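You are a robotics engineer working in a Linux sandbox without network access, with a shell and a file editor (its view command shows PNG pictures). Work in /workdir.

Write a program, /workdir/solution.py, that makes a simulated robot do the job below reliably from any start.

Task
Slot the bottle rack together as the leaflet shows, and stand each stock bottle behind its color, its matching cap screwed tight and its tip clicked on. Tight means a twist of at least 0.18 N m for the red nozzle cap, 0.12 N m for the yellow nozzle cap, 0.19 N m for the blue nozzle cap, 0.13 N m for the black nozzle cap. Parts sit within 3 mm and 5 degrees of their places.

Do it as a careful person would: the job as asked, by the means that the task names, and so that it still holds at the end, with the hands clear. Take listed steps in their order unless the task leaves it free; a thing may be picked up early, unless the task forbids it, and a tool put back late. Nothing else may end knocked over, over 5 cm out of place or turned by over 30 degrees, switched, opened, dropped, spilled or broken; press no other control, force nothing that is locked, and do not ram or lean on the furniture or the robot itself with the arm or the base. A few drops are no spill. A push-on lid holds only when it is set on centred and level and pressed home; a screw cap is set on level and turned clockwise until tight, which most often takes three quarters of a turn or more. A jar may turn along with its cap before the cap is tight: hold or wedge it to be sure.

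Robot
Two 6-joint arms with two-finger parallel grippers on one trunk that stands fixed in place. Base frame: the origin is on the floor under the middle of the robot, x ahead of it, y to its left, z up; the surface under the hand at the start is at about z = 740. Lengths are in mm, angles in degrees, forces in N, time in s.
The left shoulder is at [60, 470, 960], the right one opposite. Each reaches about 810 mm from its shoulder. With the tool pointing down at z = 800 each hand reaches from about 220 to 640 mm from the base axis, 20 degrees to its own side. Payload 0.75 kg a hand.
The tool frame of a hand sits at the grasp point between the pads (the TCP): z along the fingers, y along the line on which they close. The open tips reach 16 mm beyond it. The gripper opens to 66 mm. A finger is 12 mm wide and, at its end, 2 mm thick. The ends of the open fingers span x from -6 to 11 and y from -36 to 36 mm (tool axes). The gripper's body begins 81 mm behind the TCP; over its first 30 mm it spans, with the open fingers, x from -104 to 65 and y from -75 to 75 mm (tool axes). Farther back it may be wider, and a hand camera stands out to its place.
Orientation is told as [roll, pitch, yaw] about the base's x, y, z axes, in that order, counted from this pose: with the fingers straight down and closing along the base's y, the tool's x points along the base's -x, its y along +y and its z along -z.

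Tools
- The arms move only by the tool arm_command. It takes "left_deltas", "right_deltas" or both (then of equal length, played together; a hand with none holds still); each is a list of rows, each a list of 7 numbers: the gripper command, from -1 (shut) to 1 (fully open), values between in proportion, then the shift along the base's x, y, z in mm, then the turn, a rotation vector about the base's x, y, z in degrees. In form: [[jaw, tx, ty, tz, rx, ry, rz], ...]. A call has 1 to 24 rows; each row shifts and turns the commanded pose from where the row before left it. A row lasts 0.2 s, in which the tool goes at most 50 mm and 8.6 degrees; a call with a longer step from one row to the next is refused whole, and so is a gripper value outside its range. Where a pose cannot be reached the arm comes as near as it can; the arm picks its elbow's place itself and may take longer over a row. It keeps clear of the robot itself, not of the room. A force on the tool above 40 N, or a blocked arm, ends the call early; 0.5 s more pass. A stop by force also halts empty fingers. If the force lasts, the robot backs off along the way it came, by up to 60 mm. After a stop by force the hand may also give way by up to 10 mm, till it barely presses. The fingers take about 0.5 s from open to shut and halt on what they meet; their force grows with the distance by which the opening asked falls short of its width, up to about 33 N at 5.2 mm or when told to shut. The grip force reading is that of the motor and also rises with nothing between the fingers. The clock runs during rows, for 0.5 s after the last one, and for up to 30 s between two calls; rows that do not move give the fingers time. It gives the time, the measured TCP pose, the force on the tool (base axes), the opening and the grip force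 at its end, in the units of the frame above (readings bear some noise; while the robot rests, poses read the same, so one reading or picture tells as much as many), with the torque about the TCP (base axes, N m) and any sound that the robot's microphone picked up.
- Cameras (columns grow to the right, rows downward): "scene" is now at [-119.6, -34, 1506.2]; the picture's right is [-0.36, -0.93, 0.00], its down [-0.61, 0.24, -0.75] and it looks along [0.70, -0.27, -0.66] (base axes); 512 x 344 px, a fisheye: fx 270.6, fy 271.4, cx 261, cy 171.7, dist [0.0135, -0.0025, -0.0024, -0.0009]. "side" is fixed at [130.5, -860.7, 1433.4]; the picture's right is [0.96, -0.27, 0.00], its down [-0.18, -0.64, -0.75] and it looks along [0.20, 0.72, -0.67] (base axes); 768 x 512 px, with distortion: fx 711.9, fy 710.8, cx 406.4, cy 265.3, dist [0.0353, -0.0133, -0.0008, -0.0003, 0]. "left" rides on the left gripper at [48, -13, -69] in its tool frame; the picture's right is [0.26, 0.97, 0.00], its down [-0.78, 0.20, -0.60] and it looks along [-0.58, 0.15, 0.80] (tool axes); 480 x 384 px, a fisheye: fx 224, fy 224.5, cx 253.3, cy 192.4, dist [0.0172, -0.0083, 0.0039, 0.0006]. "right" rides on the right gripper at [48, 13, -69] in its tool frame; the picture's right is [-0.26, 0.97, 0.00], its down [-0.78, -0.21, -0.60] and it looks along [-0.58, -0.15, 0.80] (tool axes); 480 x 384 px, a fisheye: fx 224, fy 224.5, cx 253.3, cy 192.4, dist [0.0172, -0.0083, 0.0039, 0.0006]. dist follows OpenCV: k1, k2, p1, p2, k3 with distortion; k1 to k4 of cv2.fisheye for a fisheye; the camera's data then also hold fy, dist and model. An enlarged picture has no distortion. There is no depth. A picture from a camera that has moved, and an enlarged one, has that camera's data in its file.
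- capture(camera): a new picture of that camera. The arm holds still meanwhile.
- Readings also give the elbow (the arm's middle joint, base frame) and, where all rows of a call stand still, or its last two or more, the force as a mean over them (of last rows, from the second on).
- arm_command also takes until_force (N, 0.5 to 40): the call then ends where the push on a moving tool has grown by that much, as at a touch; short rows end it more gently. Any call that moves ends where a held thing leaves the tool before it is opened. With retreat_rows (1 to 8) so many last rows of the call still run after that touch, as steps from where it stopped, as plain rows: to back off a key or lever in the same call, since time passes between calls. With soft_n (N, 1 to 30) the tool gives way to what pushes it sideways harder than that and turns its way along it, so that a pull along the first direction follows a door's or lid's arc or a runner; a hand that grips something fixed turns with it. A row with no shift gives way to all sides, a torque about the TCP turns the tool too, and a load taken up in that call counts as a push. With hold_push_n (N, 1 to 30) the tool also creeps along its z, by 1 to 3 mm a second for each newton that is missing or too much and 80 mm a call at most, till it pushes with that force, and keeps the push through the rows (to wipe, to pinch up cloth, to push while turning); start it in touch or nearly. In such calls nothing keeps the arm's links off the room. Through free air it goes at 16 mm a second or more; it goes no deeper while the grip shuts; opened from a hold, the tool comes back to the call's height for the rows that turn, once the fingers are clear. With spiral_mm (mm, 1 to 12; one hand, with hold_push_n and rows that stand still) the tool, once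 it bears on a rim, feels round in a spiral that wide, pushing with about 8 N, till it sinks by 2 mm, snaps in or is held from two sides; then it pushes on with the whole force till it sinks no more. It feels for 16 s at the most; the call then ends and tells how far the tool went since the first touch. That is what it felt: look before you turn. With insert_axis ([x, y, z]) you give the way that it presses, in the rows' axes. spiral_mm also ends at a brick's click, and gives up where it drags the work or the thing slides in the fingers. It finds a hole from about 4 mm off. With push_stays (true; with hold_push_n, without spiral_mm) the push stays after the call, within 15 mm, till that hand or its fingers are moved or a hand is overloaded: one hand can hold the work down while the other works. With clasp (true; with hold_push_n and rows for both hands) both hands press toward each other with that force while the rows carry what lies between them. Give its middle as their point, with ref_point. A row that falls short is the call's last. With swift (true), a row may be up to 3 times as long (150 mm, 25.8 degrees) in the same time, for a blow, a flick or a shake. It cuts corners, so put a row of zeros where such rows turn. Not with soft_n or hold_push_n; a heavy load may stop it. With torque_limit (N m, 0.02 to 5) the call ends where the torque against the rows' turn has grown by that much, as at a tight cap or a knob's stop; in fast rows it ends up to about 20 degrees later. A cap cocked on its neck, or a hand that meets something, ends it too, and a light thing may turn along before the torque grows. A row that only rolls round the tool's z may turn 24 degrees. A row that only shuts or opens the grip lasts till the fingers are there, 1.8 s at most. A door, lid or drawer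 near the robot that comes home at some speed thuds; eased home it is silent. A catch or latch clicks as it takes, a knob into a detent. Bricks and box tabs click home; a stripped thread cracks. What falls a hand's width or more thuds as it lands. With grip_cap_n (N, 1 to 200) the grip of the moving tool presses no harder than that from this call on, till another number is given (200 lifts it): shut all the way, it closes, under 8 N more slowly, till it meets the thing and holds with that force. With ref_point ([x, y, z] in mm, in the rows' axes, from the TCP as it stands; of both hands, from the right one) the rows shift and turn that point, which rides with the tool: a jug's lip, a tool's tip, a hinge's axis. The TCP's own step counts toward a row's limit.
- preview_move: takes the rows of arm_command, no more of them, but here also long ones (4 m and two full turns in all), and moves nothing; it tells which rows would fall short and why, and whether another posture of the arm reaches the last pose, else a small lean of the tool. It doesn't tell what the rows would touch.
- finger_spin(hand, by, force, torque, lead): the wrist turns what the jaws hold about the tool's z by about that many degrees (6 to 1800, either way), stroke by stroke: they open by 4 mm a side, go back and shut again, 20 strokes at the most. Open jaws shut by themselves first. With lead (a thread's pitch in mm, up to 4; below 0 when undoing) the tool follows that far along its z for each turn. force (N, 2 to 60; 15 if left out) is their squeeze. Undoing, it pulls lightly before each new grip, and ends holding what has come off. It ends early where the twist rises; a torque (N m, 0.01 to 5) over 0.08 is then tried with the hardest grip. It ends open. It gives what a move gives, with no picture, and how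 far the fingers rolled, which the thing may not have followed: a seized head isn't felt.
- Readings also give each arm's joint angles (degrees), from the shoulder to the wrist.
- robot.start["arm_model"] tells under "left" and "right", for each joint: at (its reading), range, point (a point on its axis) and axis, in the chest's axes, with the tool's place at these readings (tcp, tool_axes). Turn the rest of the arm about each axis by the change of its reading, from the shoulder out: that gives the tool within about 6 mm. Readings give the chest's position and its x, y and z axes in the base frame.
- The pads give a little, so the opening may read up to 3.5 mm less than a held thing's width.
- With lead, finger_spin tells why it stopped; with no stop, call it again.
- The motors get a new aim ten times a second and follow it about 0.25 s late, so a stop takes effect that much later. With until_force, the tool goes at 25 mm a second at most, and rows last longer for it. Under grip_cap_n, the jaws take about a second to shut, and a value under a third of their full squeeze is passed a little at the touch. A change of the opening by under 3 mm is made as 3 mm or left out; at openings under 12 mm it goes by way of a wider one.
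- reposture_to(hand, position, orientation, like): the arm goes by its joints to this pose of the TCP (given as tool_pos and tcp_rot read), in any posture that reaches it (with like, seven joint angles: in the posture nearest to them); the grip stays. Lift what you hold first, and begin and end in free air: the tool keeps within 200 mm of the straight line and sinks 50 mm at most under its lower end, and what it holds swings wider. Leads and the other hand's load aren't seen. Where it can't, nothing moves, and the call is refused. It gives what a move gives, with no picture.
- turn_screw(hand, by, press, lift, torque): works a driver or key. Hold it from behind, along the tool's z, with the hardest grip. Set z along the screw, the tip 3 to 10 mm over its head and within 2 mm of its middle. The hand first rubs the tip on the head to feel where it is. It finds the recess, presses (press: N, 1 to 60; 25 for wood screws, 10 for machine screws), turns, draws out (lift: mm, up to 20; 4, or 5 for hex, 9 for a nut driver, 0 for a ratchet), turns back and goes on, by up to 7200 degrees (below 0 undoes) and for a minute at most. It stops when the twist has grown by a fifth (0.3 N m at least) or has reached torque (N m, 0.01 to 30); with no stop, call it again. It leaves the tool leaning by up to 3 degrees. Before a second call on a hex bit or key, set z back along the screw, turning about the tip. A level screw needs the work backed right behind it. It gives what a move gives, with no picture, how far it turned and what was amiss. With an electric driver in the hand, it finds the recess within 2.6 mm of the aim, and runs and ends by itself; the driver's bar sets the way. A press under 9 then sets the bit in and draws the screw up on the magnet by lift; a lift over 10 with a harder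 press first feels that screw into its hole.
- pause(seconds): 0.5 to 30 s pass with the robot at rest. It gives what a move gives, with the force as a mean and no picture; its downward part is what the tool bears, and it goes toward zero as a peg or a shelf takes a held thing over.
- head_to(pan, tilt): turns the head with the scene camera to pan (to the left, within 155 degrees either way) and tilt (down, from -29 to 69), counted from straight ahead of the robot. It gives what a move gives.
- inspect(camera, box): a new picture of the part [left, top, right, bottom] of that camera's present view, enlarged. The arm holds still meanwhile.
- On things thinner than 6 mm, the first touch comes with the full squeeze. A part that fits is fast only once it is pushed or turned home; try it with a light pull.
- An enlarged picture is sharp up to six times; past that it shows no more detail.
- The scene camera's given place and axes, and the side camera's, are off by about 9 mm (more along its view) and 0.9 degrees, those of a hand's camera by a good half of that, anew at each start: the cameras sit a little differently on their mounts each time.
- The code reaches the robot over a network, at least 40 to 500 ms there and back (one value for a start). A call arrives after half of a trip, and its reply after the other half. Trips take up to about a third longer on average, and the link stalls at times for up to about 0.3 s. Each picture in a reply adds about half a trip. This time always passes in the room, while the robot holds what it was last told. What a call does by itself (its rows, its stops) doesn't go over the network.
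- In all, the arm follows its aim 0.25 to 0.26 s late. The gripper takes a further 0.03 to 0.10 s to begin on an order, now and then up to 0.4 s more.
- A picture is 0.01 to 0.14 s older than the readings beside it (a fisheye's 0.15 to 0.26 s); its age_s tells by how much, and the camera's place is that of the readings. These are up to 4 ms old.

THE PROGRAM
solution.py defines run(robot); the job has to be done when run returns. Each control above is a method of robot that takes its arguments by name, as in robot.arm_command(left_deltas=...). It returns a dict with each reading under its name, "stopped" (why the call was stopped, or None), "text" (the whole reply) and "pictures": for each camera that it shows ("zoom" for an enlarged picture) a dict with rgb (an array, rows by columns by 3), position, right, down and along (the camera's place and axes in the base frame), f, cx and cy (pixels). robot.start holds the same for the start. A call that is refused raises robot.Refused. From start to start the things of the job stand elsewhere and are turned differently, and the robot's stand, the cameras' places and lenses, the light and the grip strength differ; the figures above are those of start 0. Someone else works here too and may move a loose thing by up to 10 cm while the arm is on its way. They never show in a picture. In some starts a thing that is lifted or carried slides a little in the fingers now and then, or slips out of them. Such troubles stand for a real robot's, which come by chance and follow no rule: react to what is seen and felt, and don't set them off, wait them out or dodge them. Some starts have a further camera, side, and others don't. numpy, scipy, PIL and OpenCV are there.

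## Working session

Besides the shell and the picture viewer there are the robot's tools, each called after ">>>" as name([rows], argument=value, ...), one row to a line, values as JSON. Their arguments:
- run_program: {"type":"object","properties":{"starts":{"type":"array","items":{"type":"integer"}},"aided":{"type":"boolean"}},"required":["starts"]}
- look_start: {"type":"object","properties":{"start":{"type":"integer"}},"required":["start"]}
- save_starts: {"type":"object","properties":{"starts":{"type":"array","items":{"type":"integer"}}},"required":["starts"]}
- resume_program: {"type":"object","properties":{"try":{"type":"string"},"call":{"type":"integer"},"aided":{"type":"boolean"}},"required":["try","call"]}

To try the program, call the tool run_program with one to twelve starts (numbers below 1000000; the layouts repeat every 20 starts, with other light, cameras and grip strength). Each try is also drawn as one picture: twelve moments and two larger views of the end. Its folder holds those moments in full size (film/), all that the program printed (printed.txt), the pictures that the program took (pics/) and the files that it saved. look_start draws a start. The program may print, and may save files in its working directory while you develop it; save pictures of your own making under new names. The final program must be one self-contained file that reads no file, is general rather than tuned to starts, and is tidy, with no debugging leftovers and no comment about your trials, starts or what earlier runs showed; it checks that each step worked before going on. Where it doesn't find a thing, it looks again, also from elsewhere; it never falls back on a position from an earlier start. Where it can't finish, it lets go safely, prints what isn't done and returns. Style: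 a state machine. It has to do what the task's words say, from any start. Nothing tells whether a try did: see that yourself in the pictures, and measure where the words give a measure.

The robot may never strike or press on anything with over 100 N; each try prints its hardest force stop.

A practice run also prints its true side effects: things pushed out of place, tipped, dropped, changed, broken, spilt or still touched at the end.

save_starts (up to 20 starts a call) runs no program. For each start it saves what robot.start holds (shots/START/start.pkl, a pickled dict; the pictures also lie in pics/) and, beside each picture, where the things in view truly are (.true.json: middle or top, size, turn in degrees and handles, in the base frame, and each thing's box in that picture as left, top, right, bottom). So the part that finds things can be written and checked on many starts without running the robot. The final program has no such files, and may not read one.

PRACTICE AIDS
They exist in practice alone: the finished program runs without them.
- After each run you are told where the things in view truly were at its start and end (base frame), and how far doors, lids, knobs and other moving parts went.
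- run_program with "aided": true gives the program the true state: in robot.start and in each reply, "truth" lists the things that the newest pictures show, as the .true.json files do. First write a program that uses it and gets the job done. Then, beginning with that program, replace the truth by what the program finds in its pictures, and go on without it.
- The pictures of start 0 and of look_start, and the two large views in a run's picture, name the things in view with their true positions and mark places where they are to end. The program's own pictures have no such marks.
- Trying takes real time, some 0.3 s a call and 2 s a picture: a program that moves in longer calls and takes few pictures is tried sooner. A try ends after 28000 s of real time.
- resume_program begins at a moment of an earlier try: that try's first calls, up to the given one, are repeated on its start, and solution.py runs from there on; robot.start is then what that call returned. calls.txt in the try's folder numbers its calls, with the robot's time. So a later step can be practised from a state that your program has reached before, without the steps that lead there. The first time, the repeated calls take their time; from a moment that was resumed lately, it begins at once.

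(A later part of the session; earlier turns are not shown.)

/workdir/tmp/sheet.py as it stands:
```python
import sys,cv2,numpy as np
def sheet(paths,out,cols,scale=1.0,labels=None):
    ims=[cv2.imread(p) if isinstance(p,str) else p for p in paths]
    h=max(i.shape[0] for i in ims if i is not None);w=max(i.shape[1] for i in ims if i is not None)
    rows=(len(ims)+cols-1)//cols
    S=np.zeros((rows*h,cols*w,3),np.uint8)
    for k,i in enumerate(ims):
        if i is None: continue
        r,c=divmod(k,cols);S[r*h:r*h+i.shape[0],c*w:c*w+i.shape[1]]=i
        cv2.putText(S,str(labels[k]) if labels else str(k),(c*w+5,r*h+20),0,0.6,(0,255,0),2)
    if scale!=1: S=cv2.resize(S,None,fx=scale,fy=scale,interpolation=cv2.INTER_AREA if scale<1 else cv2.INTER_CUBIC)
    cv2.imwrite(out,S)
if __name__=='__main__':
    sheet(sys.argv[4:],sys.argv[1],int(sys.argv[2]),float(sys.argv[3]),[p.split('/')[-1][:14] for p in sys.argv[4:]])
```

>>> run_program(starts=[6], aided=true)

```text
start 6: the program ran to its end; ended at 3 s after 9 calls; force stops 0; side effects: none; picture: runs/003_start6/film.png
truly, at the start (base frame, mm): bottle rack base middle [372.0, 121.0, 771.0], turned 81.0 degrees; labeled front rail middle [451.0, 528.0, 773.0], turned -1.0 degrees; slotted divider middle [374.0, 459.0, 774.0], turned -91.0 degrees; slotted divider middle [373.0, 404.0, 774.0], turned -91.0 degrees; slotted divider middle [372.0, 349.0, 774.0], turned -91.0 degrees; slotted divider middle [524.0, 432.0, 774.0], turned -91.0 degrees; slotted divider middle [523.0, 377.0, 774.0], turned -91.0 degrees; red stock bottle middle [574.0, -116.0, 801.0], turned -90.0 degrees; yellow stock bottle middle [472.0, -115.0, 801.0], turned -120.0 degrees; blue stock bottle middle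 [574.0, -216.0, 801.0], turned -90.0 degrees; black stock bottle middle [478.0, -196.0, 801.0], turned 8.0 degrees; red nozzle cap middle [394.0, -135.0, 765.0], turned -90.0 degrees; red nozzle tip middle [314.0, -254.0, 757.0], turned -90.0 degrees; yellow nozzle cap middle [394.0, -255.0, 765.0], turned -90.0 degrees; yellow nozzle tip middle [314.0, -194.0, 757.0], turned -90.0 degrees; blue nozzle cap middle [395.0, -75.0, 765.0], turned -90.0 degrees
truly, at the end (base frame, mm): bottle rack base middle [372.0, 121.0, 771.0], turned 81.0 degrees; labeled front rail middle [451.0, 528.0, 773.0], turned -1.0 degrees; slotted divider middle [374.0, 459.0, 774.0], turned -91.0 degrees; slotted divider middle [373.0, 404.0, 774.0], turned -91.0 degrees; slotted divider middle [372.0, 349.0, 774.0], turned -91.0 degrees; slotted divider middle [524.0, 432.0, 774.0], turned -91.0 degrees; slotted divider middle [523.0, 377.0, 774.0], turned -91.0 degrees; red stock bottle middle [574.0, -116.0, 801.0], turned -90.0 degrees; yellow stock bottle middle [472.0, -115.0, 801.0], turned -120.0 degrees; blue stock bottle middle [574.0, -216.0, 801.0], turned -90.0 degrees; black stock bottle middle [478.0, -196.0, 801.0], turned 8.0 degrees; red nozzle cap middle [394.0, -135.0, 765.0], turned -90.0 degrees; red nozzle tip middle [314.0, -254.0, 757.0], turned -90.0 degrees; yellow nozzle cap middle [394.0, -255.0, 765.0], turned -90.0 degrees; yellow nozzle tip middle [314.0, -194.0, 757.0], turned -90.0 degrees; blue nozzle cap middle [395.0, -75.0, 765.0], turned -90.0 degrees
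.22 times; it has an f, cx and cy of its own', 'truth', 'pictures']
{'position': array([ 280. ,  879. , 1471.7]), 'right': array([-0.9866, -0.163 ,  0.    ]), 'down': array([-0.1101,  0.6665, -0.7374]), 'along': array([ 0.1202, -0.7275, -0.6755]), 'f': 1720.6, 'cx': 1040.1, 'cy': 336.6, 'age_s': 0.039, 'rgb': (512, 768, 3)} ['stopped', 'text', '3.20 times; it has an f, cx and cy of its own', 'truth', 'pictures']
{'position': array([ 280. ,  879. , 1471.7]), 'right': array([-0.9866, -0.163 ,  0.    ]), 'down': array([-0.1101,  0.6665, -0.7374]), 'along': array([ 0.1202, -0.7275, -0.6755]), 'f': 1478.7, 'cx': 565.3, 'cy': -141.2, 'age_s': 0.045, 'rgb': (512, 768, 3)} ['stopped', 'text', '2.75 times; it has an f, cx and cy of its own', 'truth', 'pictures']
{'position': array([ 280. ,  879. , 1471.7]), 'right': array([-0.9866, -0.163 ,  0.    ]), 'down': array([-0.1101,  0.6665, -0.7374]), 'along': array([ 0.1202, -0.7275, -0.6755]), 'f': 2067.2, 'cx': 600.0, 'cy': -204.5, 'age_s': 0.041, 'rgb': (512, 768, 3)} ['stopped', 'text', '3.85 times; it has an f, cx and cy of its own', 'truth', 'pictures']
{'position': array([ 280. ,  879. , 1471.7]), 'right': array([-0.9866, -0.163 ,  0.    ]), 'down': array([-0.1101,  0.6665, -0.7374]), 'along': array([ 0.1202, -0.7275, -0.6755]), 'f': 1884.5, 'cx': 650.2, 'cy': -407.6, 'age_s': 0.046, 'rgb': (512, 768, 3)} ['stopped', 'text', '3.51 times; it has an f, cx and cy of its own', 'truth', 'pictures']
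{'position': array([ 280. ,  879. , 1471.7]), 'right': array([-0.9866, -0.163 ,  0.    ]), 'down': array([-0.1101,  0.6665, -0.7374]), 'along': array([ 0.1202, -0.7275, -0.6755]), 'f': 1961.0, 'cx': 334.2, 'cy': 238.7, 'age_s': 0.052, 'rgb': (512, 768, 3)} ['stopped', 'text', '3.65 times; it has an f, cx and cy of its own', 'truth', 'pictures']
{'position': array([ 280. ,  879. , 1471.7]), 'right': array([-0.9866, -0.163 ,  0.    ]), 'down': array([-0.1101,  0.6665, -0.7374]), 'along': array([ 0.1202, -0.7275, -0.6755]), 'f': 2293.5, 'cx': 368.6, 'cy': 620.0, 'age_s': 0.058, 'rgb': (512, 768, 3)} ['stopped', 'text', '4.27 times; it has an f, cx and cy of its own', 'truth', 'pictures']
{'position': array([ 280. ,  879. , 1471.7]), 'right': array([-0.9866, -0.163 ,  0.    ]), 'down': array([-0.1101,  0.6665, -0.7374]), 'along': array([ 0.1202, -0.7275, -0.6755]), 'f': 3924.5, 'cx': 29.2, 'cy': 769.7, 'age_s': 0.064, 'rgb': (512, 768, 3)} ['stopped', 'text', '7.31 times; it has an f, cx and cy of its own', 'truth', 'pictures']
```

```bash
cd /workdir; head -c 2500 runs/003_start6/printed.txt; cat runs/003_start6/calls.txt; P=runs/003_start6/pics; python3 tmp/sheet.py tmp/s1.png 2 1 $P/002_zoom.png $P/003_zoom.png $P/005_zoom.png $P/006_zoom.png $P/007_zoom.png $P/008_zoom.png
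```

```text
{'position': array([ 280. ,  879. , 1471.7]), 'right': array([-0.9866, -0.163 ,  0.    ]), 'down': array([-0.1101,  0.6665, -0.7374]), 'along': array([ 0.1202, -0.7275, -0.6755]), 'f': 1021.2, 'cx': 761.3, 'cy': 369.8, 'age_s': 0.037, 'rgb': (512, 768, 3)} ['stopped', 'text', '1.90 times; it has an f, cx and cy of its own', 'truth', 'pictures']
1.90 times; it has an f, cx and cy of its own
{'position': array([ 280. ,  879. , 1471.7]), 'right': array([-0.9866, -0.163 ,  0.    ]), 'down': array([-0.1101,  0.6665, -0.7374]), 'along': array([ 0.1202, -0.7275, -0.6755]), 'f': 1726.8, 'cx': 1152.5, 'cy': 624.0, 'age_s': 0.043, 'rgb': (512, 768, 3)} ['stopped', 'text', '3.22 times; it has an f, cx and cy of its own', 'truth', 'pictures']
{'position': array([ 280. ,  879. , 1471.7]), 'right': array([-0.9866, -0.163 ,  0.    ]), 'down': array([-0.1101,  0.6665, -0.7374]), 'along': array([ 0.1202, -0.7275, -0.6755]), 'f': 1720.6, 'cx': 1040.1, 'cy': 336.6, 'age_s': 0.039, 'rgb': (512, 768, 3)} ['stopped', 'text', '3.20 times; it has an f, cx and cy of its own', 'truth', 'pictures']
{'position': array([ 280. ,  879. , 1471.7]), 'right': array([-0.9866, -0.163 ,  0.    ]), 'down': array([-0.1101,  0.6665, -0.7374]), 'along': array([ 0.1202, -0.7275, -0.6755]), 'f': 1478.7, 'cx': 565.3, 'cy': -141.2, 'age_s': 0.045, 'rgb': (512, 768, 3)} ['stopped', 'text', '2.75 times; it has an f, cx and cy of its own', 'truth', 'pictures']
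{'position': array([ 280. ,  879. , 1471.7]), 'right': array([-0.9866, -0.163 ,  0.    ]), 'down': array([-0.1101,  0.6665, -0.7374]), 'along': array([ 0.1202, -0.7275, -0.6755]), 'f': 2067.2, 'cx': 600.0, 'cy': -204.5, 'age_s': 0.041, 'rgb': (512, 768, 3)} ['stopped', 'text', '3.85 times; it has an f, cx and cy of its own', 'truth', 'pictures']
{'position': array([ 280. ,  879. , 1471.7]), 'right': array([-0.9866, -0.163 ,  0.    ]), 'down': array([-0.1101,  0.6665, -0.7374]), 'along': array([ 0.1202, -0.7275, -0.6755]), 'f': 1884.5, 'cx': 650.2, 'cy': -407.6, 'age_s': 0.046, 'rgb': (512, 768, 3)} ['stopped', 'text', '3.51 times; it has an f, cx and cy of its own', 'truth', 'pictures']
{'position': array([ 280. ,  879. , 1471.7]), 'right': array([-0.9866, -0.163 ,  0.    ]), 'down': array([-0.1101,  0.6665, -0.7374]), 'along': array([ 0.1202, -0.7275, -0.6755]), 'f': 1961.0, 'cx': 334.2, 'cy': 238.7, 'age_s': 0.052, 'rgb': (512, 768, 3)} ['stopped', 'text', '3.65 times; it has an f, cx and cy of its own', 'truth', 'pictures']
{'position': array([1 0.2 s inspect
2 0.5 s inspect
3 0.8 s inspect
4 1.2 s inspect
5 1.5 s inspect
6 1.9 s inspect
7 2.2 s inspect
8 2.5 s inspect
9 2.9 s inspect
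```

View /workdir/tmp/s1.png

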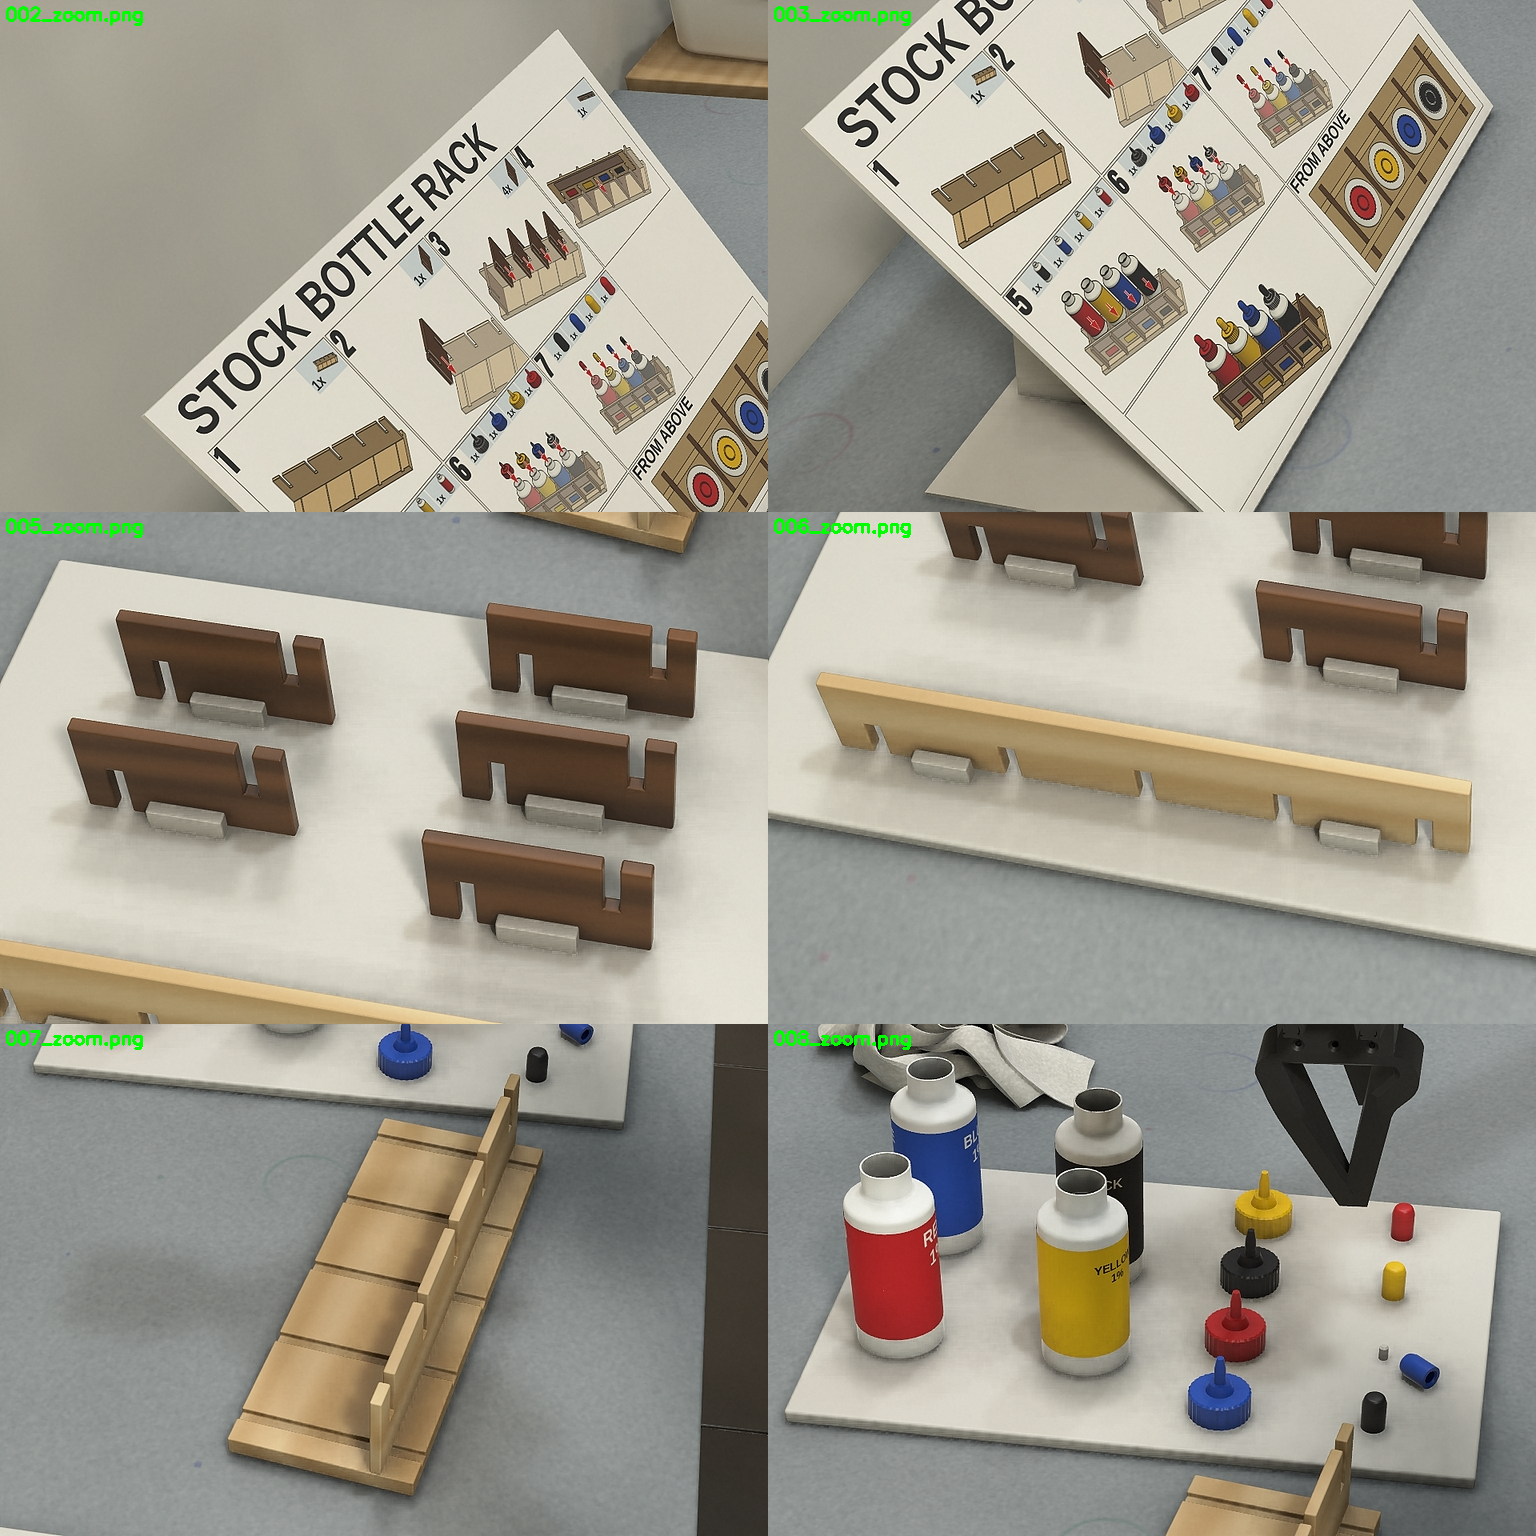

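```bash
cd /workdir; cat > solution.py <<'E'
import numpy as np, time
def run(robot):
    def show(tag, r, h='left'):
        print(tag, r.get('clock'), r[h+'_tool_pos'], r[h+'_tcp_rot'], 'F', r[h+'_force'], r[h+'_ft_torque'], r[h+'_opening'], r[h+'_grip_force'], r[h+'_joint angles'], r['stopped'], list(r['pictures']))
    show('start', robot.start)
    def mv(rows, tag, **k):
        t=time.time(); r = robot.arm_command(left_deltas=rows, **k); show(tag+' (%.1fs)'%(time.time()-t), r); return r
    r = mv([[1,0,0,0,0,0,0]], 'zero'); print(r['text']); print(r.keys())
    mv([[1,0,0,0,0,0,0]], 'zero')
    p = np.array(r['left_tool_pos']); d = (np.array([372,200,900])-p)/6
    mv([[1,*d,0,0,0]]*6, 'go')
    mv([[1,0,0,0,0,0,0]], 'zero')
    for ax in range(3):
        for s in [1,1,1,1,1,1,-1,-1,-1,-1,-1,-1,-1,-1]:
            row=[1,0,0,0,0,0,0]; row[1+ax]=s*1.0
            mv([row], 'step %d %d'%(ax,s))
    for ax in range(3):
        for s in [1,1,1,-1,-1,-1,-1]:
            row=[1,0,0,0,0,0,0]; row[4+ax]=s*0.7
            mv([row], 'rot %d %d'%(ax,s))
    t=time.time(); r=robot.capture(camera='left'); print(time.time()-t, r['text'], r.keys())
    r=robot.preview_move(left_deltas=[[1,400,0,0,0,0,0]]); print(r)
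E
```

```text
(no output)
```

>>> run_program(starts=[6])

```text
start 6: the program ran to its end; ended at 63 s after 69 calls; force stops 0; side effects: none; picture: runs/004_start6/film.png
truly, at the start (base frame, mm): bottle rack base middle [372.0, 121.0, 771.0], turned 81.0 degrees; labeled front rail middle [451.0, 528.0, 773.0], turned -1.0 degrees; slotted divider middle [374.0, 459.0, 774.0], turned -91.0 degrees; slotted divider middle [373.0, 404.0, 774.0], turned -91.0 degrees; slotted divider middle [372.0, 349.0, 774.0], turned -91.0 degrees; slotted divider middle [524.0, 432.0, 774.0], turned -91.0 degrees; slotted divider middle [523.0, 377.0, 774.0], turned -91.0 degrees; red stock bottle middle [574.0, -116.0, 801.0], turned -90.0 degrees; yellow stock bottle middle [472.0, -115.0, 801.0], turned -120.0 degrees; blue stock bottle middle [574.0, -216.0, 801.0], turned -90.0 degrees; black stock bottle middle [478.0, -196.0, 801.0], turned 8.0 degrees; red nozzle cap middle [394.0, -135.0, 765.0], turned -90.0 degrees; red nozzle tip middle [314.0, -254.0, 757.0], turned -90.0 degrees; yellow nozzle cap middle [394.0, -255.0, 765.0], turned -90.0 degrees; yellow nozzle tip middle [314.0, -194.0, 757.0], turned -90.0 degrees; blue nozzle cap middle [395.0, -75.0, 765.0], turned -90.0 degrees
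truly, at the end (base frame, mm): bottle rack base middle [372.0, 121.0, 771.0], turned 81.0 degrees; labeled front rail middle [451.0, 528.0, 773.0], turned -1.0 degrees; slotted divider middle [374.0, 459.0, 774.0], turned -91.0 degrees; slotted divider middle [373.0, 404.0, 774.0], turned -91.0 degrees; slotted divider middle [372.0, 349.0, 774.0], turned -91.0 degrees; slotted divider middle [524.0, 432.0, 774.0], turned -91.0 degrees; slotted divider middle [523.0, 377.0, 774.0], turned -91.0 degrees; red stock bottle middle [574.0, -116.0, 801.0], turned -90.0 degrees; yellow stock bottle middle [472.0, -115.0, 801.0], turned -120.0 degrees; blue stock bottle middle [574.0, -216.0, 801.0], turned -90.0 degrees; black stock bottle middle [478.0, -196.0, 801.0], turned 8.0 degrees; red nozzle cap middle [394.0, -135.0, 765.0], turned -90.0 degrees; red nozzle tip middle [314.0, -254.0, 757.0], turned -90.0 degrees; yellow nozzle cap middle [394.0, -255.0, 765.0], turned -90.0 degrees; yellow nozzle tip middle [314.0, -194.0, 757.0], turned -90.0 degrees; blue nozzle cap middle [395.0, -75.0, 765.0], turned -90.0 degrees
, 0.9, 65.3, 40.5] None []
rot 1 1 (0.5s) 51.7 [364.7, 199.1, 896.3] [0.4, 2.5, -0.2] F [-6.1, 3.7, -2.3] [-0.05, -0.09, 0.06] 65.9 0.0 [41.0, 17.3, 0.0, 98.9, 1.4, 65.9, 40.2] None []
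rot 1 1 (0.5s) 52.7 [365.2, 199.4, 898.0] [0.1, 2.9, -0.2] F [-5.1, 4.7, -1.2] [-0.01, -0.07, 0.07] 65.9 0.1 [40.7, 17.3, 0.0, 98.6, 2.0, 66.4, 39.5] None []
rot 1 -1 (0.5s) 53.6 [367.9, 198.8, 898.9] [0.0, 2.4, -0.4] F [-0.3, -1.4, 0.6] [-0.01, 0.12, -0.05] 65.9 0.0 [40.6, 17.3, 0.0, 98.4, 1.7, 66.1, 39.5] None []
rot 1 -1 (0.6s) 54.5 [369.3, 198.7, 897.5] [-0.1, 1.8, -0.5] F [4.8, -3.3, 0.7] [0.03, 0.09, -0.05] 65.9 0.0 [40.6, 17.3, 0.0, 98.7, 1.4, 65.3, 39.5] None []
rot 1 -1 (0.6s) 55.5 [369.6, 200.0, 895.0] [0.0, 1.5, -0.5] F [5.4, -4.2, -0.5] [0.01, 0.07, -0.08] 65.9 0.0 [40.6, 17.3, 0.0, 99.2, 1.1, 64.7, 39.6] None []
rot 1 -1 (1.1s) 56.4 [369.6, 199.6, 893.7] [0.4, 0.7, -0.6] F [6.8, -5.0, -0.9] [0.04, 0.11, -0.09] 65.9 0.0 [41.1, 17.3, 0.0, 99.5, 0.3, 64.0, 40.3] None []
rot 2 1 (0.8s) 57.3 [369.4, 199.8, 893.6] [0.2, 0.5, 0.3] F [7.2, -5.4, -1.9] [0.01, 0.07, -0.11] 65.9 0.1 [41.1, 17.1, 0.0, 99.9, 0.2, 63.6, 41.2] None []
rot 2 1 (0.6s) 58.2 [368.4, 200.4, 893.5] [0.4, 0.7, 0.7] F [3.1, -3.0, -1.5] [-0.11, -0.02, -0.11] 65.9 0.1 [41.1, 17.1, 0.0, 99.9, 0.2, 63.9, 41.6] None []
rot 2 1 (0.7s) 59.1 [369.1, 199.7, 893.6] [0.2, 0.5, 1.6] F [7.0, -5.5, -1.5] [0.01, 0.12, -0.13] 65.9 0.1 [41.1, 17.1, 0.0, 99.9, 0.2, 63.6, 42.5] None []
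rot 2 -1 (0.7s) 60.0 [368.0, 200.5, 893.6] [0.4, 0.7, 1.6] F [1.5, -1.6, -3.4] [-0.09, -0.03, 0.03] 65.9 0.0 [41.1, 17.0, 0.0, 99.9, 0.2, 63.9, 42.5] None []
rot 2 -1 (0.7s) 61.0 [368.7, 199.6, 893.6] [0.2, 0.5, 1.1] F [6.2, -5.2, -1.4] [0.02, 0.1, 0.11] 65.9 0.1 [41.1, 17.0, 0.0, 99.9, 0.2, 63.6, 42.1] None []
rot 2 -1 (0.9s) 61.9 [368.1, 200.3, 893.8] [0.4, 0.7, 0.6] F [3.9, -3.4, -2.0] [-0.02, 0.03, 0.13] 65.9 0.1 [41.1, 17.0, 0.0, 99.9, 0.2, 63.9, 41.5] None []
rot 2 -1 (0.6s) 62.8 [368.0, 200.3, 893.8] [0.4, 0.7, -0.2] F [3.0, -2.6, -2.0] [-0.08, -0.04, 0.11] 65.9 0.2 [41.1, 17.0, 0.0, 99.9, 0.2, 63.9, 40.8] None []
0.8684325218200684 taken dict_keys(['stopped', 'text', 'taken', 'pictures'])
{'stopped': None, 'text': 'left hand would fall short: row 1 (row 1: the arm is stretched; short by 186.0 mm and 0.0 degrees; no clear posture reaches the last pose from here)', 'left hand would fall short': 'row 1 (row 1: the arm is stretched; short by 186.0 mm and 0.0 degrees; no clear posture reaches the last pose from here)', 'pictures': {}}
```

```bash
cd /workdir; cat runs/004_start6/printed.txt | cut -c1-190
```

```text
start 0.0 [326.3, 136.1, 1047.5] [0.9, 0.8, -0.3] F [1.1, -0.3, 0.4] [-0.03, -0.01, 0.04] 65.9 0.0 [51.4, 14.3, 0.0, 73.5, 0.1, 93.4, 51.1] None ['scene', 'right', 'left', 'side']
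zero (0.7s) 0.9 [325.6, 136.5, 1047.9] [1.2, 1.0, -0.3] F [-3.6, 4.7, -3.5] [-0.01, -0.1, 0.03] 65.9 0.0 [51.4, 14.3, 0.0, 73.5, 0.1, 93.7, 51.1] None []
clock: 0.9
left_tool_pos: [325.6, 136.5, 1047.9]
left_tcp_rot: [1.2, 1.0, -0.3]
left_force: [-3.6, 4.7, -3.5]
left_mean force: [-3.15, 3.68, -2.56]
left_ft_torque: [-0.01, -0.1, 0.03]
left_opening: 65.9
left_grip_force: 0.0
left_joint angles: [51.4, 14.3, 0.0, 73.5, 0.1, 93.7, 51.1]
left_elbow: [141.9, 367.1, 1235.8]
right_tool_pos: [329.6, -126.2, 1009.0]
right_tcp_rot: [-0.9, 0.8, 0.2]
right_force: [1.2, 0.8, 0.9]
right_mean force: [1.01, 1.48, 0.85]
right_ft_torque: [-0.05, 0.07, -0.05]
right_opening: 65.9
right_grip_force: 0.1
right_joint angles: [51.9, 16.4, 0.0, 77.8, 0.1, 87.0, 51.6]
right_elbow: [148.2, -358.0, 1231.0]
left joints allow a turn about the tool's z of: [220.0, -120.0]
chest position: [-0.0, -0.1, 960.1]
chest axes: [[1.0, 0.0, 0.0], [0.0, 1.0, 0.0], [0.0, 0.0, 1.0]]
head pan, tilt: [5.1, 37.1]
dict_keys(['stopped', 'text', 'clock', 'left_tool_pos', 'left_tcp_rot', 'left_force', 'left_mean force', 'left_ft_torque', 'left_opening', 'left_grip_force', 'left_joint angles', 'left_elbow
zero (0.6s) 1.8 [325.6, 136.5, 1048.0] [1.1, 1.0, -0.3] F [-3.7, 3.5, -2.4] [-0.01, -0.09, 0.0] 65.9 0.2 [51.4, 14.3, 0.0, 73.5, 0.1, 93.7, 51.1] None []
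go (0.9s) 3.7 [370.4, 198.7, 906.3] [0.4, 0.6, -0.1] F [0.0, -0.2, 2.6] [0.06, 0.04, 0.1] 65.9 0.1 [41.1, 16.4, 0.0, 98.1, 0.1, 66.2, 40.9] None []
zero (0.5s) 4.7 [370.5, 198.6, 905.8] [0.4, 0.5, -0.1] F [0.5, -0.8, 2.8] [0.1, 0.02, 0.12] 65.9 0.0 [41.1, 16.5, 0.0, 98.2, 0.1, 66.0, 40.9] None []
step 0 1 (0.6s) 5.6 [370.9, 198.7, 905.1] [0.4, 0.6, -0.3] F [0.1, -1.2, 1.9] [0.06, 0.05, 0.07] 65.9 0.0 [41.1, 16.6, 0.0, 98.2, 0.1, 65.9, 40.7] None []
step 0 1 (0.9s) 6.5 [371.3, 198.5, 904.6] [0.4, 0.5, -0.3] F [-1.7, -0.5, 2.7] [0.02, 0.07, 0.12] 65.9 0.0 [41.1, 16.6, 0.0, 98.2, 0.1, 65.8, 40.7] None []
step 0 1 (0.5s) 7.4 [371.5, 199.3, 903.4] [0.5, 0.6, -0.2] F [-3.8, 1.7, 1.3] [-0.05, -0.04, 0.12] 65.9 0.0 [41.0, 16.7, 0.0, 98.3, 0.1, 65.8, 40.7] None []
step 0 1 (0.6s) 8.3 [371.6, 200.4, 902.2] [0.7, 0.8, -0.2] F [-6.0, 4.1, -0.2] [-0.04, -0.03, 0.11] 65.9 0.0 [40.8, 16.9, 0.0, 98.2, 0.1, 65.9, 40.5] None []
step 0 1 (0.5s) 9.3 [372.3, 201.1, 901.2] [0.8, 0.9, -0.2] F [-6.6, 5.4, -0.2] [-0.08, -0.05, 0.09] 65.9 0.0 [40.7, 17.1, 0.0, 98.2, 0.1, 65.9, 40.4] None []
step 0 1 (0.6s) 10.2 [372.8, 200.9, 901.3] [0.8, 0.9, -0.2] F [-6.9, 4.6, 0.2] [-0.04, -0.01, 0.12] 65.9 0.0 [40.7, 17.2, 0.0, 98.0, 0.1, 66.0, 40.4] None []
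step 0 -1 (0.5s) 11.1 [373.0, 200.9, 901.3] [0.7, 0.9, -0.2] F [-4.3, 2.6, 0.2] [0.01, -0.01, 0.09] 65.9 0.1 [40.7, 17.2, 0.0, 98.0, 0.1, 66.0, 40.4] None []
step 0 -1 (1.0s) 12.0 [373.2, 200.9, 901.3] [0.7, 0.9, -0.2] F [0.5, 0.0, 0.9] [0.03, 0.08, 0.07] 65.9 0.0 [40.7, 17.3, 0.0, 98.0, 0.1, 66.0, 40.4] None []
step 0 -1 (0.6s) 13.0 [373.2, 200.9, 901.3] [0.7, 0.9, -0.2] F [0.1, -0.7, 0.3] [0.05, 0.06, 0.08] 65.9 0.1 [40.7, 17.3, 0.0, 98.0, 0.1, 66.0, 40.3] None []
step 0 -1 (0.5s) 13.9 [373.4, 200.6, 901.1] [0.7, 0.8, -0.2] F [4.0, -1.6, 1.4] [0.03, 0.1, 0.02] 65.9 0.1 [40.6, 17.3, 0.0, 98.0, 0.1, 65.9, 40.3] None []
step 0 -1 (0.5s) 14.8 [373.1, 201.0, 900.4] [0.7, 0.9, -0.2] F [4.3, -2.7, 0.1] [0.03, 0.08, -0.01] 65.9 0.1 [40.6, 17.2, 0.0, 98.1, 0.1, 65.8, 40.3] None []
step 0 -1 (0.5s) 15.7 [372.0, 201.9, 899.2] [0.9, 1.1, -0.2] F [5.0, -3.9, 0.5] [0.04, 0.04, -0.04] 65.9 0.0 [40.7, 17.2, 0.0, 98.4, 0.1, 65.7, 40.3] None []
step 0 -1 (0.6s) 16.6 [371.8, 201.9, 899.1] [0.9, 1.1, -0.2] F [4.7, -3.7, -0.3] [0.03, 0.08, -0.05] 65.9 0.0 [40.7, 17.2, 0.0, 98.5, 0.1, 65.7, 40.3] None []
step 0 -1 (1.0s) 17.6 [370.6, 201.8, 898.0] [0.9, 1.2, -0.4] F [5.2, -4.7, 0.5] [0.0, 0.04, -0.11] 65.9 0.1 [40.8, 17.2, 0.0, 98.7, 0.1, 65.6, 40.4] None []
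step 1 1 (0.6s) 18.5 [369.5, 202.8, 896.9] [1.1, 1.3, -0.4] F [7.3, -4.7, 0.0] [0.02, 0.07, -0.09] 65.9 0.2 [40.8, 17.2, 0.0, 99.0, 0.1, 65.5, 40.4] None []
step 1 1 (0.6s) 19.4 [369.4, 202.8, 896.8] [1.1, 1.3, -0.4] F [6.7, -4.0, -0.8] [0.04, 0.05, -0.09] 65.9 0.1 [40.8, 17.2, 0.0, 99.0, 0.1, 65.5, 40.4] None []
step 1 1 (0.5s) 20.3 [368.9, 203.1, 896.8] [1.1, 1.3, -0.4] F [8.2, -6.4, -2.0] [-0.02, 0.0, 0.03] 65.9 0.2 [40.8, 17.1, 0.0, 99.1, 0.1, 65.5, 40.4] None []
step 1 1 (0.6s) 21.2 [367.4, 204.1, 896.8] [1.2, 1.4, -0.4] F [6.9, -6.5, -1.1] [0.03, 0.06, 0.04] 65.9 0.1 [40.8, 16.9, 0.0, 99.5, 0.1, 65.4, 40.4] None []
step 1 1 (0.6s) 22.2 [367.2, 204.3, 896.7] [1.2, 1.4, -0.4] F [5.7, -5.9, -1.8] [0.04, 0.09, 0.03] 65.9 0.0 [40.8, 16.9, 0.0, 99.5, 0.1, 65.4, 40.4] None []
step 1 1 (1.1s) 23.1 [367.7, 205.3, 896.4] [1.1, 1.3, -0.2] F [5.8, -6.1, -1.4] [0.07, 0.05, 0.11] 65.9 0.2 [40.7, 16.8, 0.0, 99.7, 0.1, 65.2, 40.4] None []
step 1 -1 (0.5s) 24.0 [367.7, 205.4, 896.5] [1.1, 1.3, -0.2] F [3.9, -3.5, -0.8] [0.04, 0.04, 0.11] 65.9 0.0 [40.7, 16.8, 0.0, 99.7, 0.1, 65.2, 40.4] None []
step 1 -1 (0.6s) 24.9 [367.7, 205.5, 896.5] [1.1, 1.3, -0.2] F [3.0, -2.6, -1.6] [0.04, 0.0, 0.01] 65.9 0.0 [40.7, 16.8, 0.0, 99.7, 0.1, 65.2, 40.4] None []
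step 1 -1 (0.5s) 25.9 [367.7, 205.5, 896.6] [1.1, 1.3, -0.2] F [2.9, -1.3, -1.7] [0.01, 0.02, 0.0] 65.9 0.0 [40.7, 16.8, 0.0, 99.7, 0.1, 65.2, 40.4] None []
step 1 -1 (0.6s) 26.8 [367.6, 205.5, 896.7] [1.1, 1.3, -0.2] F [0.4, 0.3, -2.9] [-0.03, -0.06, -0.04] 65.9 0.1 [40.7, 16.7, 0.0, 99.7, 0.1, 65.2, 40.4] None []
step 1 -1 (0.7s) 27.7 [367.3, 204.9, 897.1] [1.1, 1.3, -0.3] F [-2.0, 2.0, -2.2] [-0.08, -0.04, -0.08] 65.9 0.1 [40.8, 16.7, 0.0, 99.7, 0.1, 65.3, 40.4] None []
step 1 -1 (0.9s) 28.6 [367.2, 204.8, 897.3] [1.1, 1.4, -0.3] F [-2.1, 2.6, -2.3] [-0.11, -0.01, -0.11] 65.9 0.1 [40.8, 16.7, 0.0, 99.7, 0.1, 65.4, 40.4] None []
step 1 -1 (0.5s) 29.5 [367.3, 203.6, 897.7] [1.1, 1.3, -0.4] F [-3.3, 3.7, -2.0] [-0.05, -0.02, -0.05] 65.9 0.0 [40.9, 16.7, 0.0, 99.5, 0.1, 65.5, 40.4] None []
step 1 -1 (0.5s) 30.5 [367.1, 202.9, 898.4] [1.0, 1.2, -0.4] F [-4.0, 3.2, -1.6] [-0.06, -0.02, -0.08] 65.9 0.1 [41.0, 16.7, 0.0, 99.4, 0.1, 65.5, 40.6] None []
step 2 1 (0.5s) 31.4 [367.2, 202.7, 898.8] [1.0, 1.2, -0.4] F [-3.9, 5.3, -0.7] [-0.09, -0.09, -0.08] 65.9 0.0 [41.0, 16.7, 0.0, 99.3, 0.1, 65.6, 40.6] None []
step 2 1 (0.5s) 32.3 [367.2, 202.4, 899.4] [1.1, 1.3, -0.4] F [-3.6, 2.3, -1.4] [-0.07, -0.08, -0.11] 65.9 0.0 [41.0, 16.7, 0.0, 99.1, 0.1, 65.8, 40.6] None []
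step 2 1 (0.5s) 33.2 [367.2, 202.3, 899.9] [1.1, 1.3, -0.3] F [-3.1, 4.5, -1.2] [-0.02, -0.04, -0.09] 65.9 0.0 [41.0, 16.7, 0.0, 99.0, 0.1, 66.0, 40.6] None []
step 2 1 (0.9s) 34.1 [366.7, 202.5, 900.3] [1.2, 1.4, -0.4] F [-1.8, 2.7, -2.3] [-0.05, -0.03, -0.05] 65.9 0.0 [41.0, 16.7, 0.0, 99.0, 0.1, 66.2, 40.6] None []
step 2 1 (0.5s) 35.1 [366.4, 202.7, 900.7] [1.3, 1.5, -0.3] F [-0.9, 2.5, -3.5] [-0.09, -0.05, -0.12] 65.9 0.1 [41.1, 16.7, 0.0, 98.9, 0.1, 66.4, 40.6] None []
step 2 1 (0.5s) 36.0 [366.5, 202.9, 900.7] [1.3, 1.6, -0.3] F [-0.3, 2.5, -2.2] [-0.05, -0.04, -0.11] 65.9 0.0 [41.1, 16.7, 0.0, 98.9, 0.1, 66.4, 40.6] None []
step 2 -1 (0.5s) 36.9 [366.5, 202.8, 900.9] [1.3, 1.5, -0.3] F [-0.7, 1.4, -3.7] [-0.06, -0.03, -0.1] 65.9 0.0 [41.1, 16.7, 0.0, 98.9, 0.1, 66.4, 40.6] None []
step 2 -1 (0.6s) 37.8 [367.0, 202.1, 901.2] [1.2, 1.4, -0.4] F [0.3, -0.4, -1.2] [0.03, 0.07, -0.05] 65.9 0.1 [41.1, 16.7, 0.0, 98.9, 0.1, 66.3, 40.6] None []
step 2 -1 (0.7s) 38.8 [367.4, 201.8, 901.3] [1.1, 1.3, -0.4] F [-0.1, 0.7, -0.9] [0.06, 0.08, -0.11] 65.9 0.0 [41.1, 16.7, 0.0, 98.8, 0.1, 66.2, 40.7] None []
step 2 -1 (1.2s) 39.7 [367.7, 201.2, 901.1] [1.0, 1.2, -0.4] F [-0.9, 1.7, 0.2] [0.04, 0.04, -0.08] 65.9 0.1 [41.1, 16.7, 0.0, 98.8, 0.1, 66.1, 40.7] None []
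step 2 -1 (0.7s) 40.6 [368.2, 200.7, 901.2] [0.9, 1.0, -0.4] F [-0.9, 1.2, -0.4] [0.07, 0.06, -0.08] 65.9 0.0 [41.1, 16.7, 0.0, 98.8, 0.0, 65.9, 40.7] None []
step 2 -1 (0.6s) 41.5 [368.7, 200.4, 901.5] [0.8, 0.9, -0.4] F [-0.2, 0.9, 0.2] [0.03, 0.03, -0.1] 65.9 0.0 [41.1, 16.7, 0.0, 98.8, 0.0, 65.7, 40.7] None []
step 2 -1 (0.6s) 42.4 [369.0, 200.1, 901.4] [0.7, 0.8, -0.4] F [-1.4, 2.0, 0.7] [0.02, 0.08, -0.12] 65.9 0.1 [41.1, 16.7, 0.0, 98.8, 0.0, 65.6, 40.7] None []
step 2 -1 (0.6s) 43.4 [369.3, 199.8, 901.3] [0.6, 0.7, -0.4] F [-1.2, 2.1, 1.4] [0.03, 0.05, -0.07] 65.9 0.1 [41.1, 16.7, 0.0, 98.8, 0.0, 65.5, 40.7] None []
rot 0 1 (0.5s) 44.3 [368.3, 201.9, 899.5] [1.4, 1.2, -0.4] F [-4.6, 6.0, 0.2] [-0.06, -0.03, -0.08] 65.9 0.1 [41.1, 17.0, 0.0, 98.7, -0.2, 66.1, 40.8] None []
rot 0 1 (1.0s) 45.2 [367.6, 201.7, 899.4] [1.7, 1.1, -0.4] F [-5.3, 6.1, -0.1] [-0.1, -0.01, -0.06] 65.9 0.0 [41.4, 17.0, 0.0, 98.7, -0.6, 66.2, 41.1] None []
rot 0 1 (0.7s) 46.1 [368.0, 203.1, 899.4] [2.8, 1.0, -0.4] F [-5.4, 5.8, -0.9] [-0.09, 0.0, -0.06] 65.9 0.1 [41.6, 17.3, 0.0, 98.3, -1.5, 67.1, 41.8] None []
rot 0 -1 (0.7s) 47.0 [369.3, 201.5, 899.6] [2.3, 0.7, -0.3] F [0.6, 0.9, 0.6] [0.11, 0.04, -0.1] 65.9 0.1 [41.6, 17.3, 0.0, 98.2, -1.4, 66.5, 41.8] None []
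rot 0 -1 (0.6s) 48.0 [368.6, 199.1, 899.3] [1.7, 0.8, -0.1] F [1.9, -1.8, 0.1] [0.09, 0.0, 0.08] 65.9 0.2 [41.6, 17.3, 0.0, 98.3, -0.8, 66.2, 41.8] None []
rot 0 -1 (0.5s) 48.9 [368.6, 197.2, 898.0] [0.9, 0.8, -0.1] F [3.9, -4.6, 0.1] [0.11, -0.01, 0.08] 65.9 0.0 [41.6, 17.3, 0.0, 98.6, -0.1, 65.4, 41.5] None []
rot 0 -1 (0.5s) 49.8 [367.6, 197.4, 896.4] [0.5, 1.1, -0.1] F [4.5, -5.7, 0.1] [0.08, 0.03, 0.13] 65.9 0.0 [41.3, 17.3, 0.0, 98.9, 0.4, 65.0, 41.0] None []
rot 1 1 (0.9s) 50.7 [365.8, 198.7, 895.6] [0.5, 1.8, -0.2] F [0.0, -0.1, -2.8] [-0.02, -0.11, 0.06] 65.9 0.1 [41.2, 17.3, 0.0, 99.1, 0.9, 65.3, 40.5] None []
rot 1 1 (0.5s) 51.7 [364.7, 199.1, 896.3] [0.4, 2.5, -0.2] F [-6.1, 3.7, -2.3] [-0.05, -0.09, 0.06] 65.9 0.0 [41.0, 17.3, 0.0, 98.9, 1.4, 65.9, 40.2] None []
rot 1 1 (0.5s) 52.7 [365.2, 199.4, 898.0] [0.1, 2.9, -0.2] F [-5.1, 4.7, -1.2] [-0.01, -0.07, 0.07] 65.9 0.1 [40.7, 17.3, 0.0, 98.6, 2.0, 66.4, 39.5] None []
rot 1 -1 (0.5s) 53.6 [367.9, 198.8, 898.9] [0.0, 2.4, -0.4] F [-0.3, -1.4, 0.6] [-0.01, 0.12, -0.05] 65.9 0.0 [40.6, 17.3, 0.0, 98.4, 1.7, 66.1, 39.5] None []
rot 1 -1 (0.6s) 54.5 [369.3, 198.7, 897.5] [-0.1, 1.8, -0.5] F [4.8, -3.3, 0.7] [0.03, 0.09, -0.05] 65.9 0.0 [40.6, 17.3, 0.0, 98.7, 1.4, 65.3, 39.5] None []
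rot 1 -1 (0.6s) 55.5 [369.6, 200.0, 895.0] [0.0, 1.5, -0.5] F [5.4, -4.2, -0.5] [0.01, 0.07, -0.08] 65.9 0.0 [40.6, 17.3, 0.0, 99.2, 1.1, 64.7, 39.6] None []
rot 1 -1 (1.1s) 56.4 [369.6, 199.6, 893.7] [0.4, 0.7, -0.6] F [6.8, -5.0, -0.9] [0.04, 0.11, -0.09] 65.9 0.0 [41.1, 17.3, 0.0, 99.5, 0.3, 64.0, 40.3] None []
rot 2 1 (0.8s) 57.3 [369.4, 199.8, 893.6] [0.2, 0.5, 0.3] F [7.2, -5.4, -1.9] [0.01, 0.07, -0.11] 65.9 0.1 [41.1, 17.1, 0.0, 99.9, 0.2, 63.6, 41.2] None []
rot 2 1 (0.6s) 58.2 [368.4, 200.4, 893.5] [0.4, 0.7, 0.7] F [3.1, -3.0, -1.5] [-0.11, -0.02, -0.11] 65.9 0.1 [41.1, 17.1, 0.0, 99.9, 0.2, 63.9, 41.6] None []
rot 2 1 (0.7s) 59.1 [369.1, 199.7, 893.6] [0.2, 0.5, 1.6] F [7.0, -5.5, -1.5] [0.01, 0.12, -0.13] 65.9 0.1 [41.1, 17.1, 0.0, 99.9, 0.2, 63.6, 42.5] None []
rot 2 -1 (0.7s) 60.0 [368.0, 200.5, 893.6] [0.4, 0.7, 1.6] F [1.5, -1.6, -3.4] [-0.09, -0.03, 0.03] 65.9 0.0 [41.1, 17.0, 0.0, 99.9, 0.2, 63.9, 42.5] None []
rot 2 -1 (0.7s) 61.0 [368.7, 199.6, 893.6] [0.2, 0.5, 1.1] F [6.2, -5.2, -1.4] [0.02, 0.1, 0.11] 65.9 0.1 [41.1, 17.0, 0.0, 99.9, 0.2, 63.6, 42.1] None []
rot 2 -1 (0.9s) 61.9 [368.1, 200.3, 893.8] [0.4, 0.7, 0.6] F [3.9, -3.4, -2.0] [-0.02, 0.03, 0.13] 65.9 0.1 [41.1, 17.0, 0.0, 99.9, 0.2, 63.9, 41.5] None []
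rot 2 -1 (0.6s) 62.8 [368.0, 200.3, 893.8] [0.4, 0.7, -0.2] F [3.0, -2.6, -2.0] [-0.08, -0.04, 0.11] 65.9 0.2 [41.1, 17.0, 0.0, 99.9, 0.2, 63.9, 40.8] None []
0.8684325218200684 taken dict_keys(['stopped', 'text', 'taken', 'pictures'])
{'stopped': None, 'text': 'left hand would fall short: row 1 (row 1: the arm is stretched; short by 186.0 mm and 0.0 degrees; no clear posture reaches the last pose from here)', 'left hand w
```

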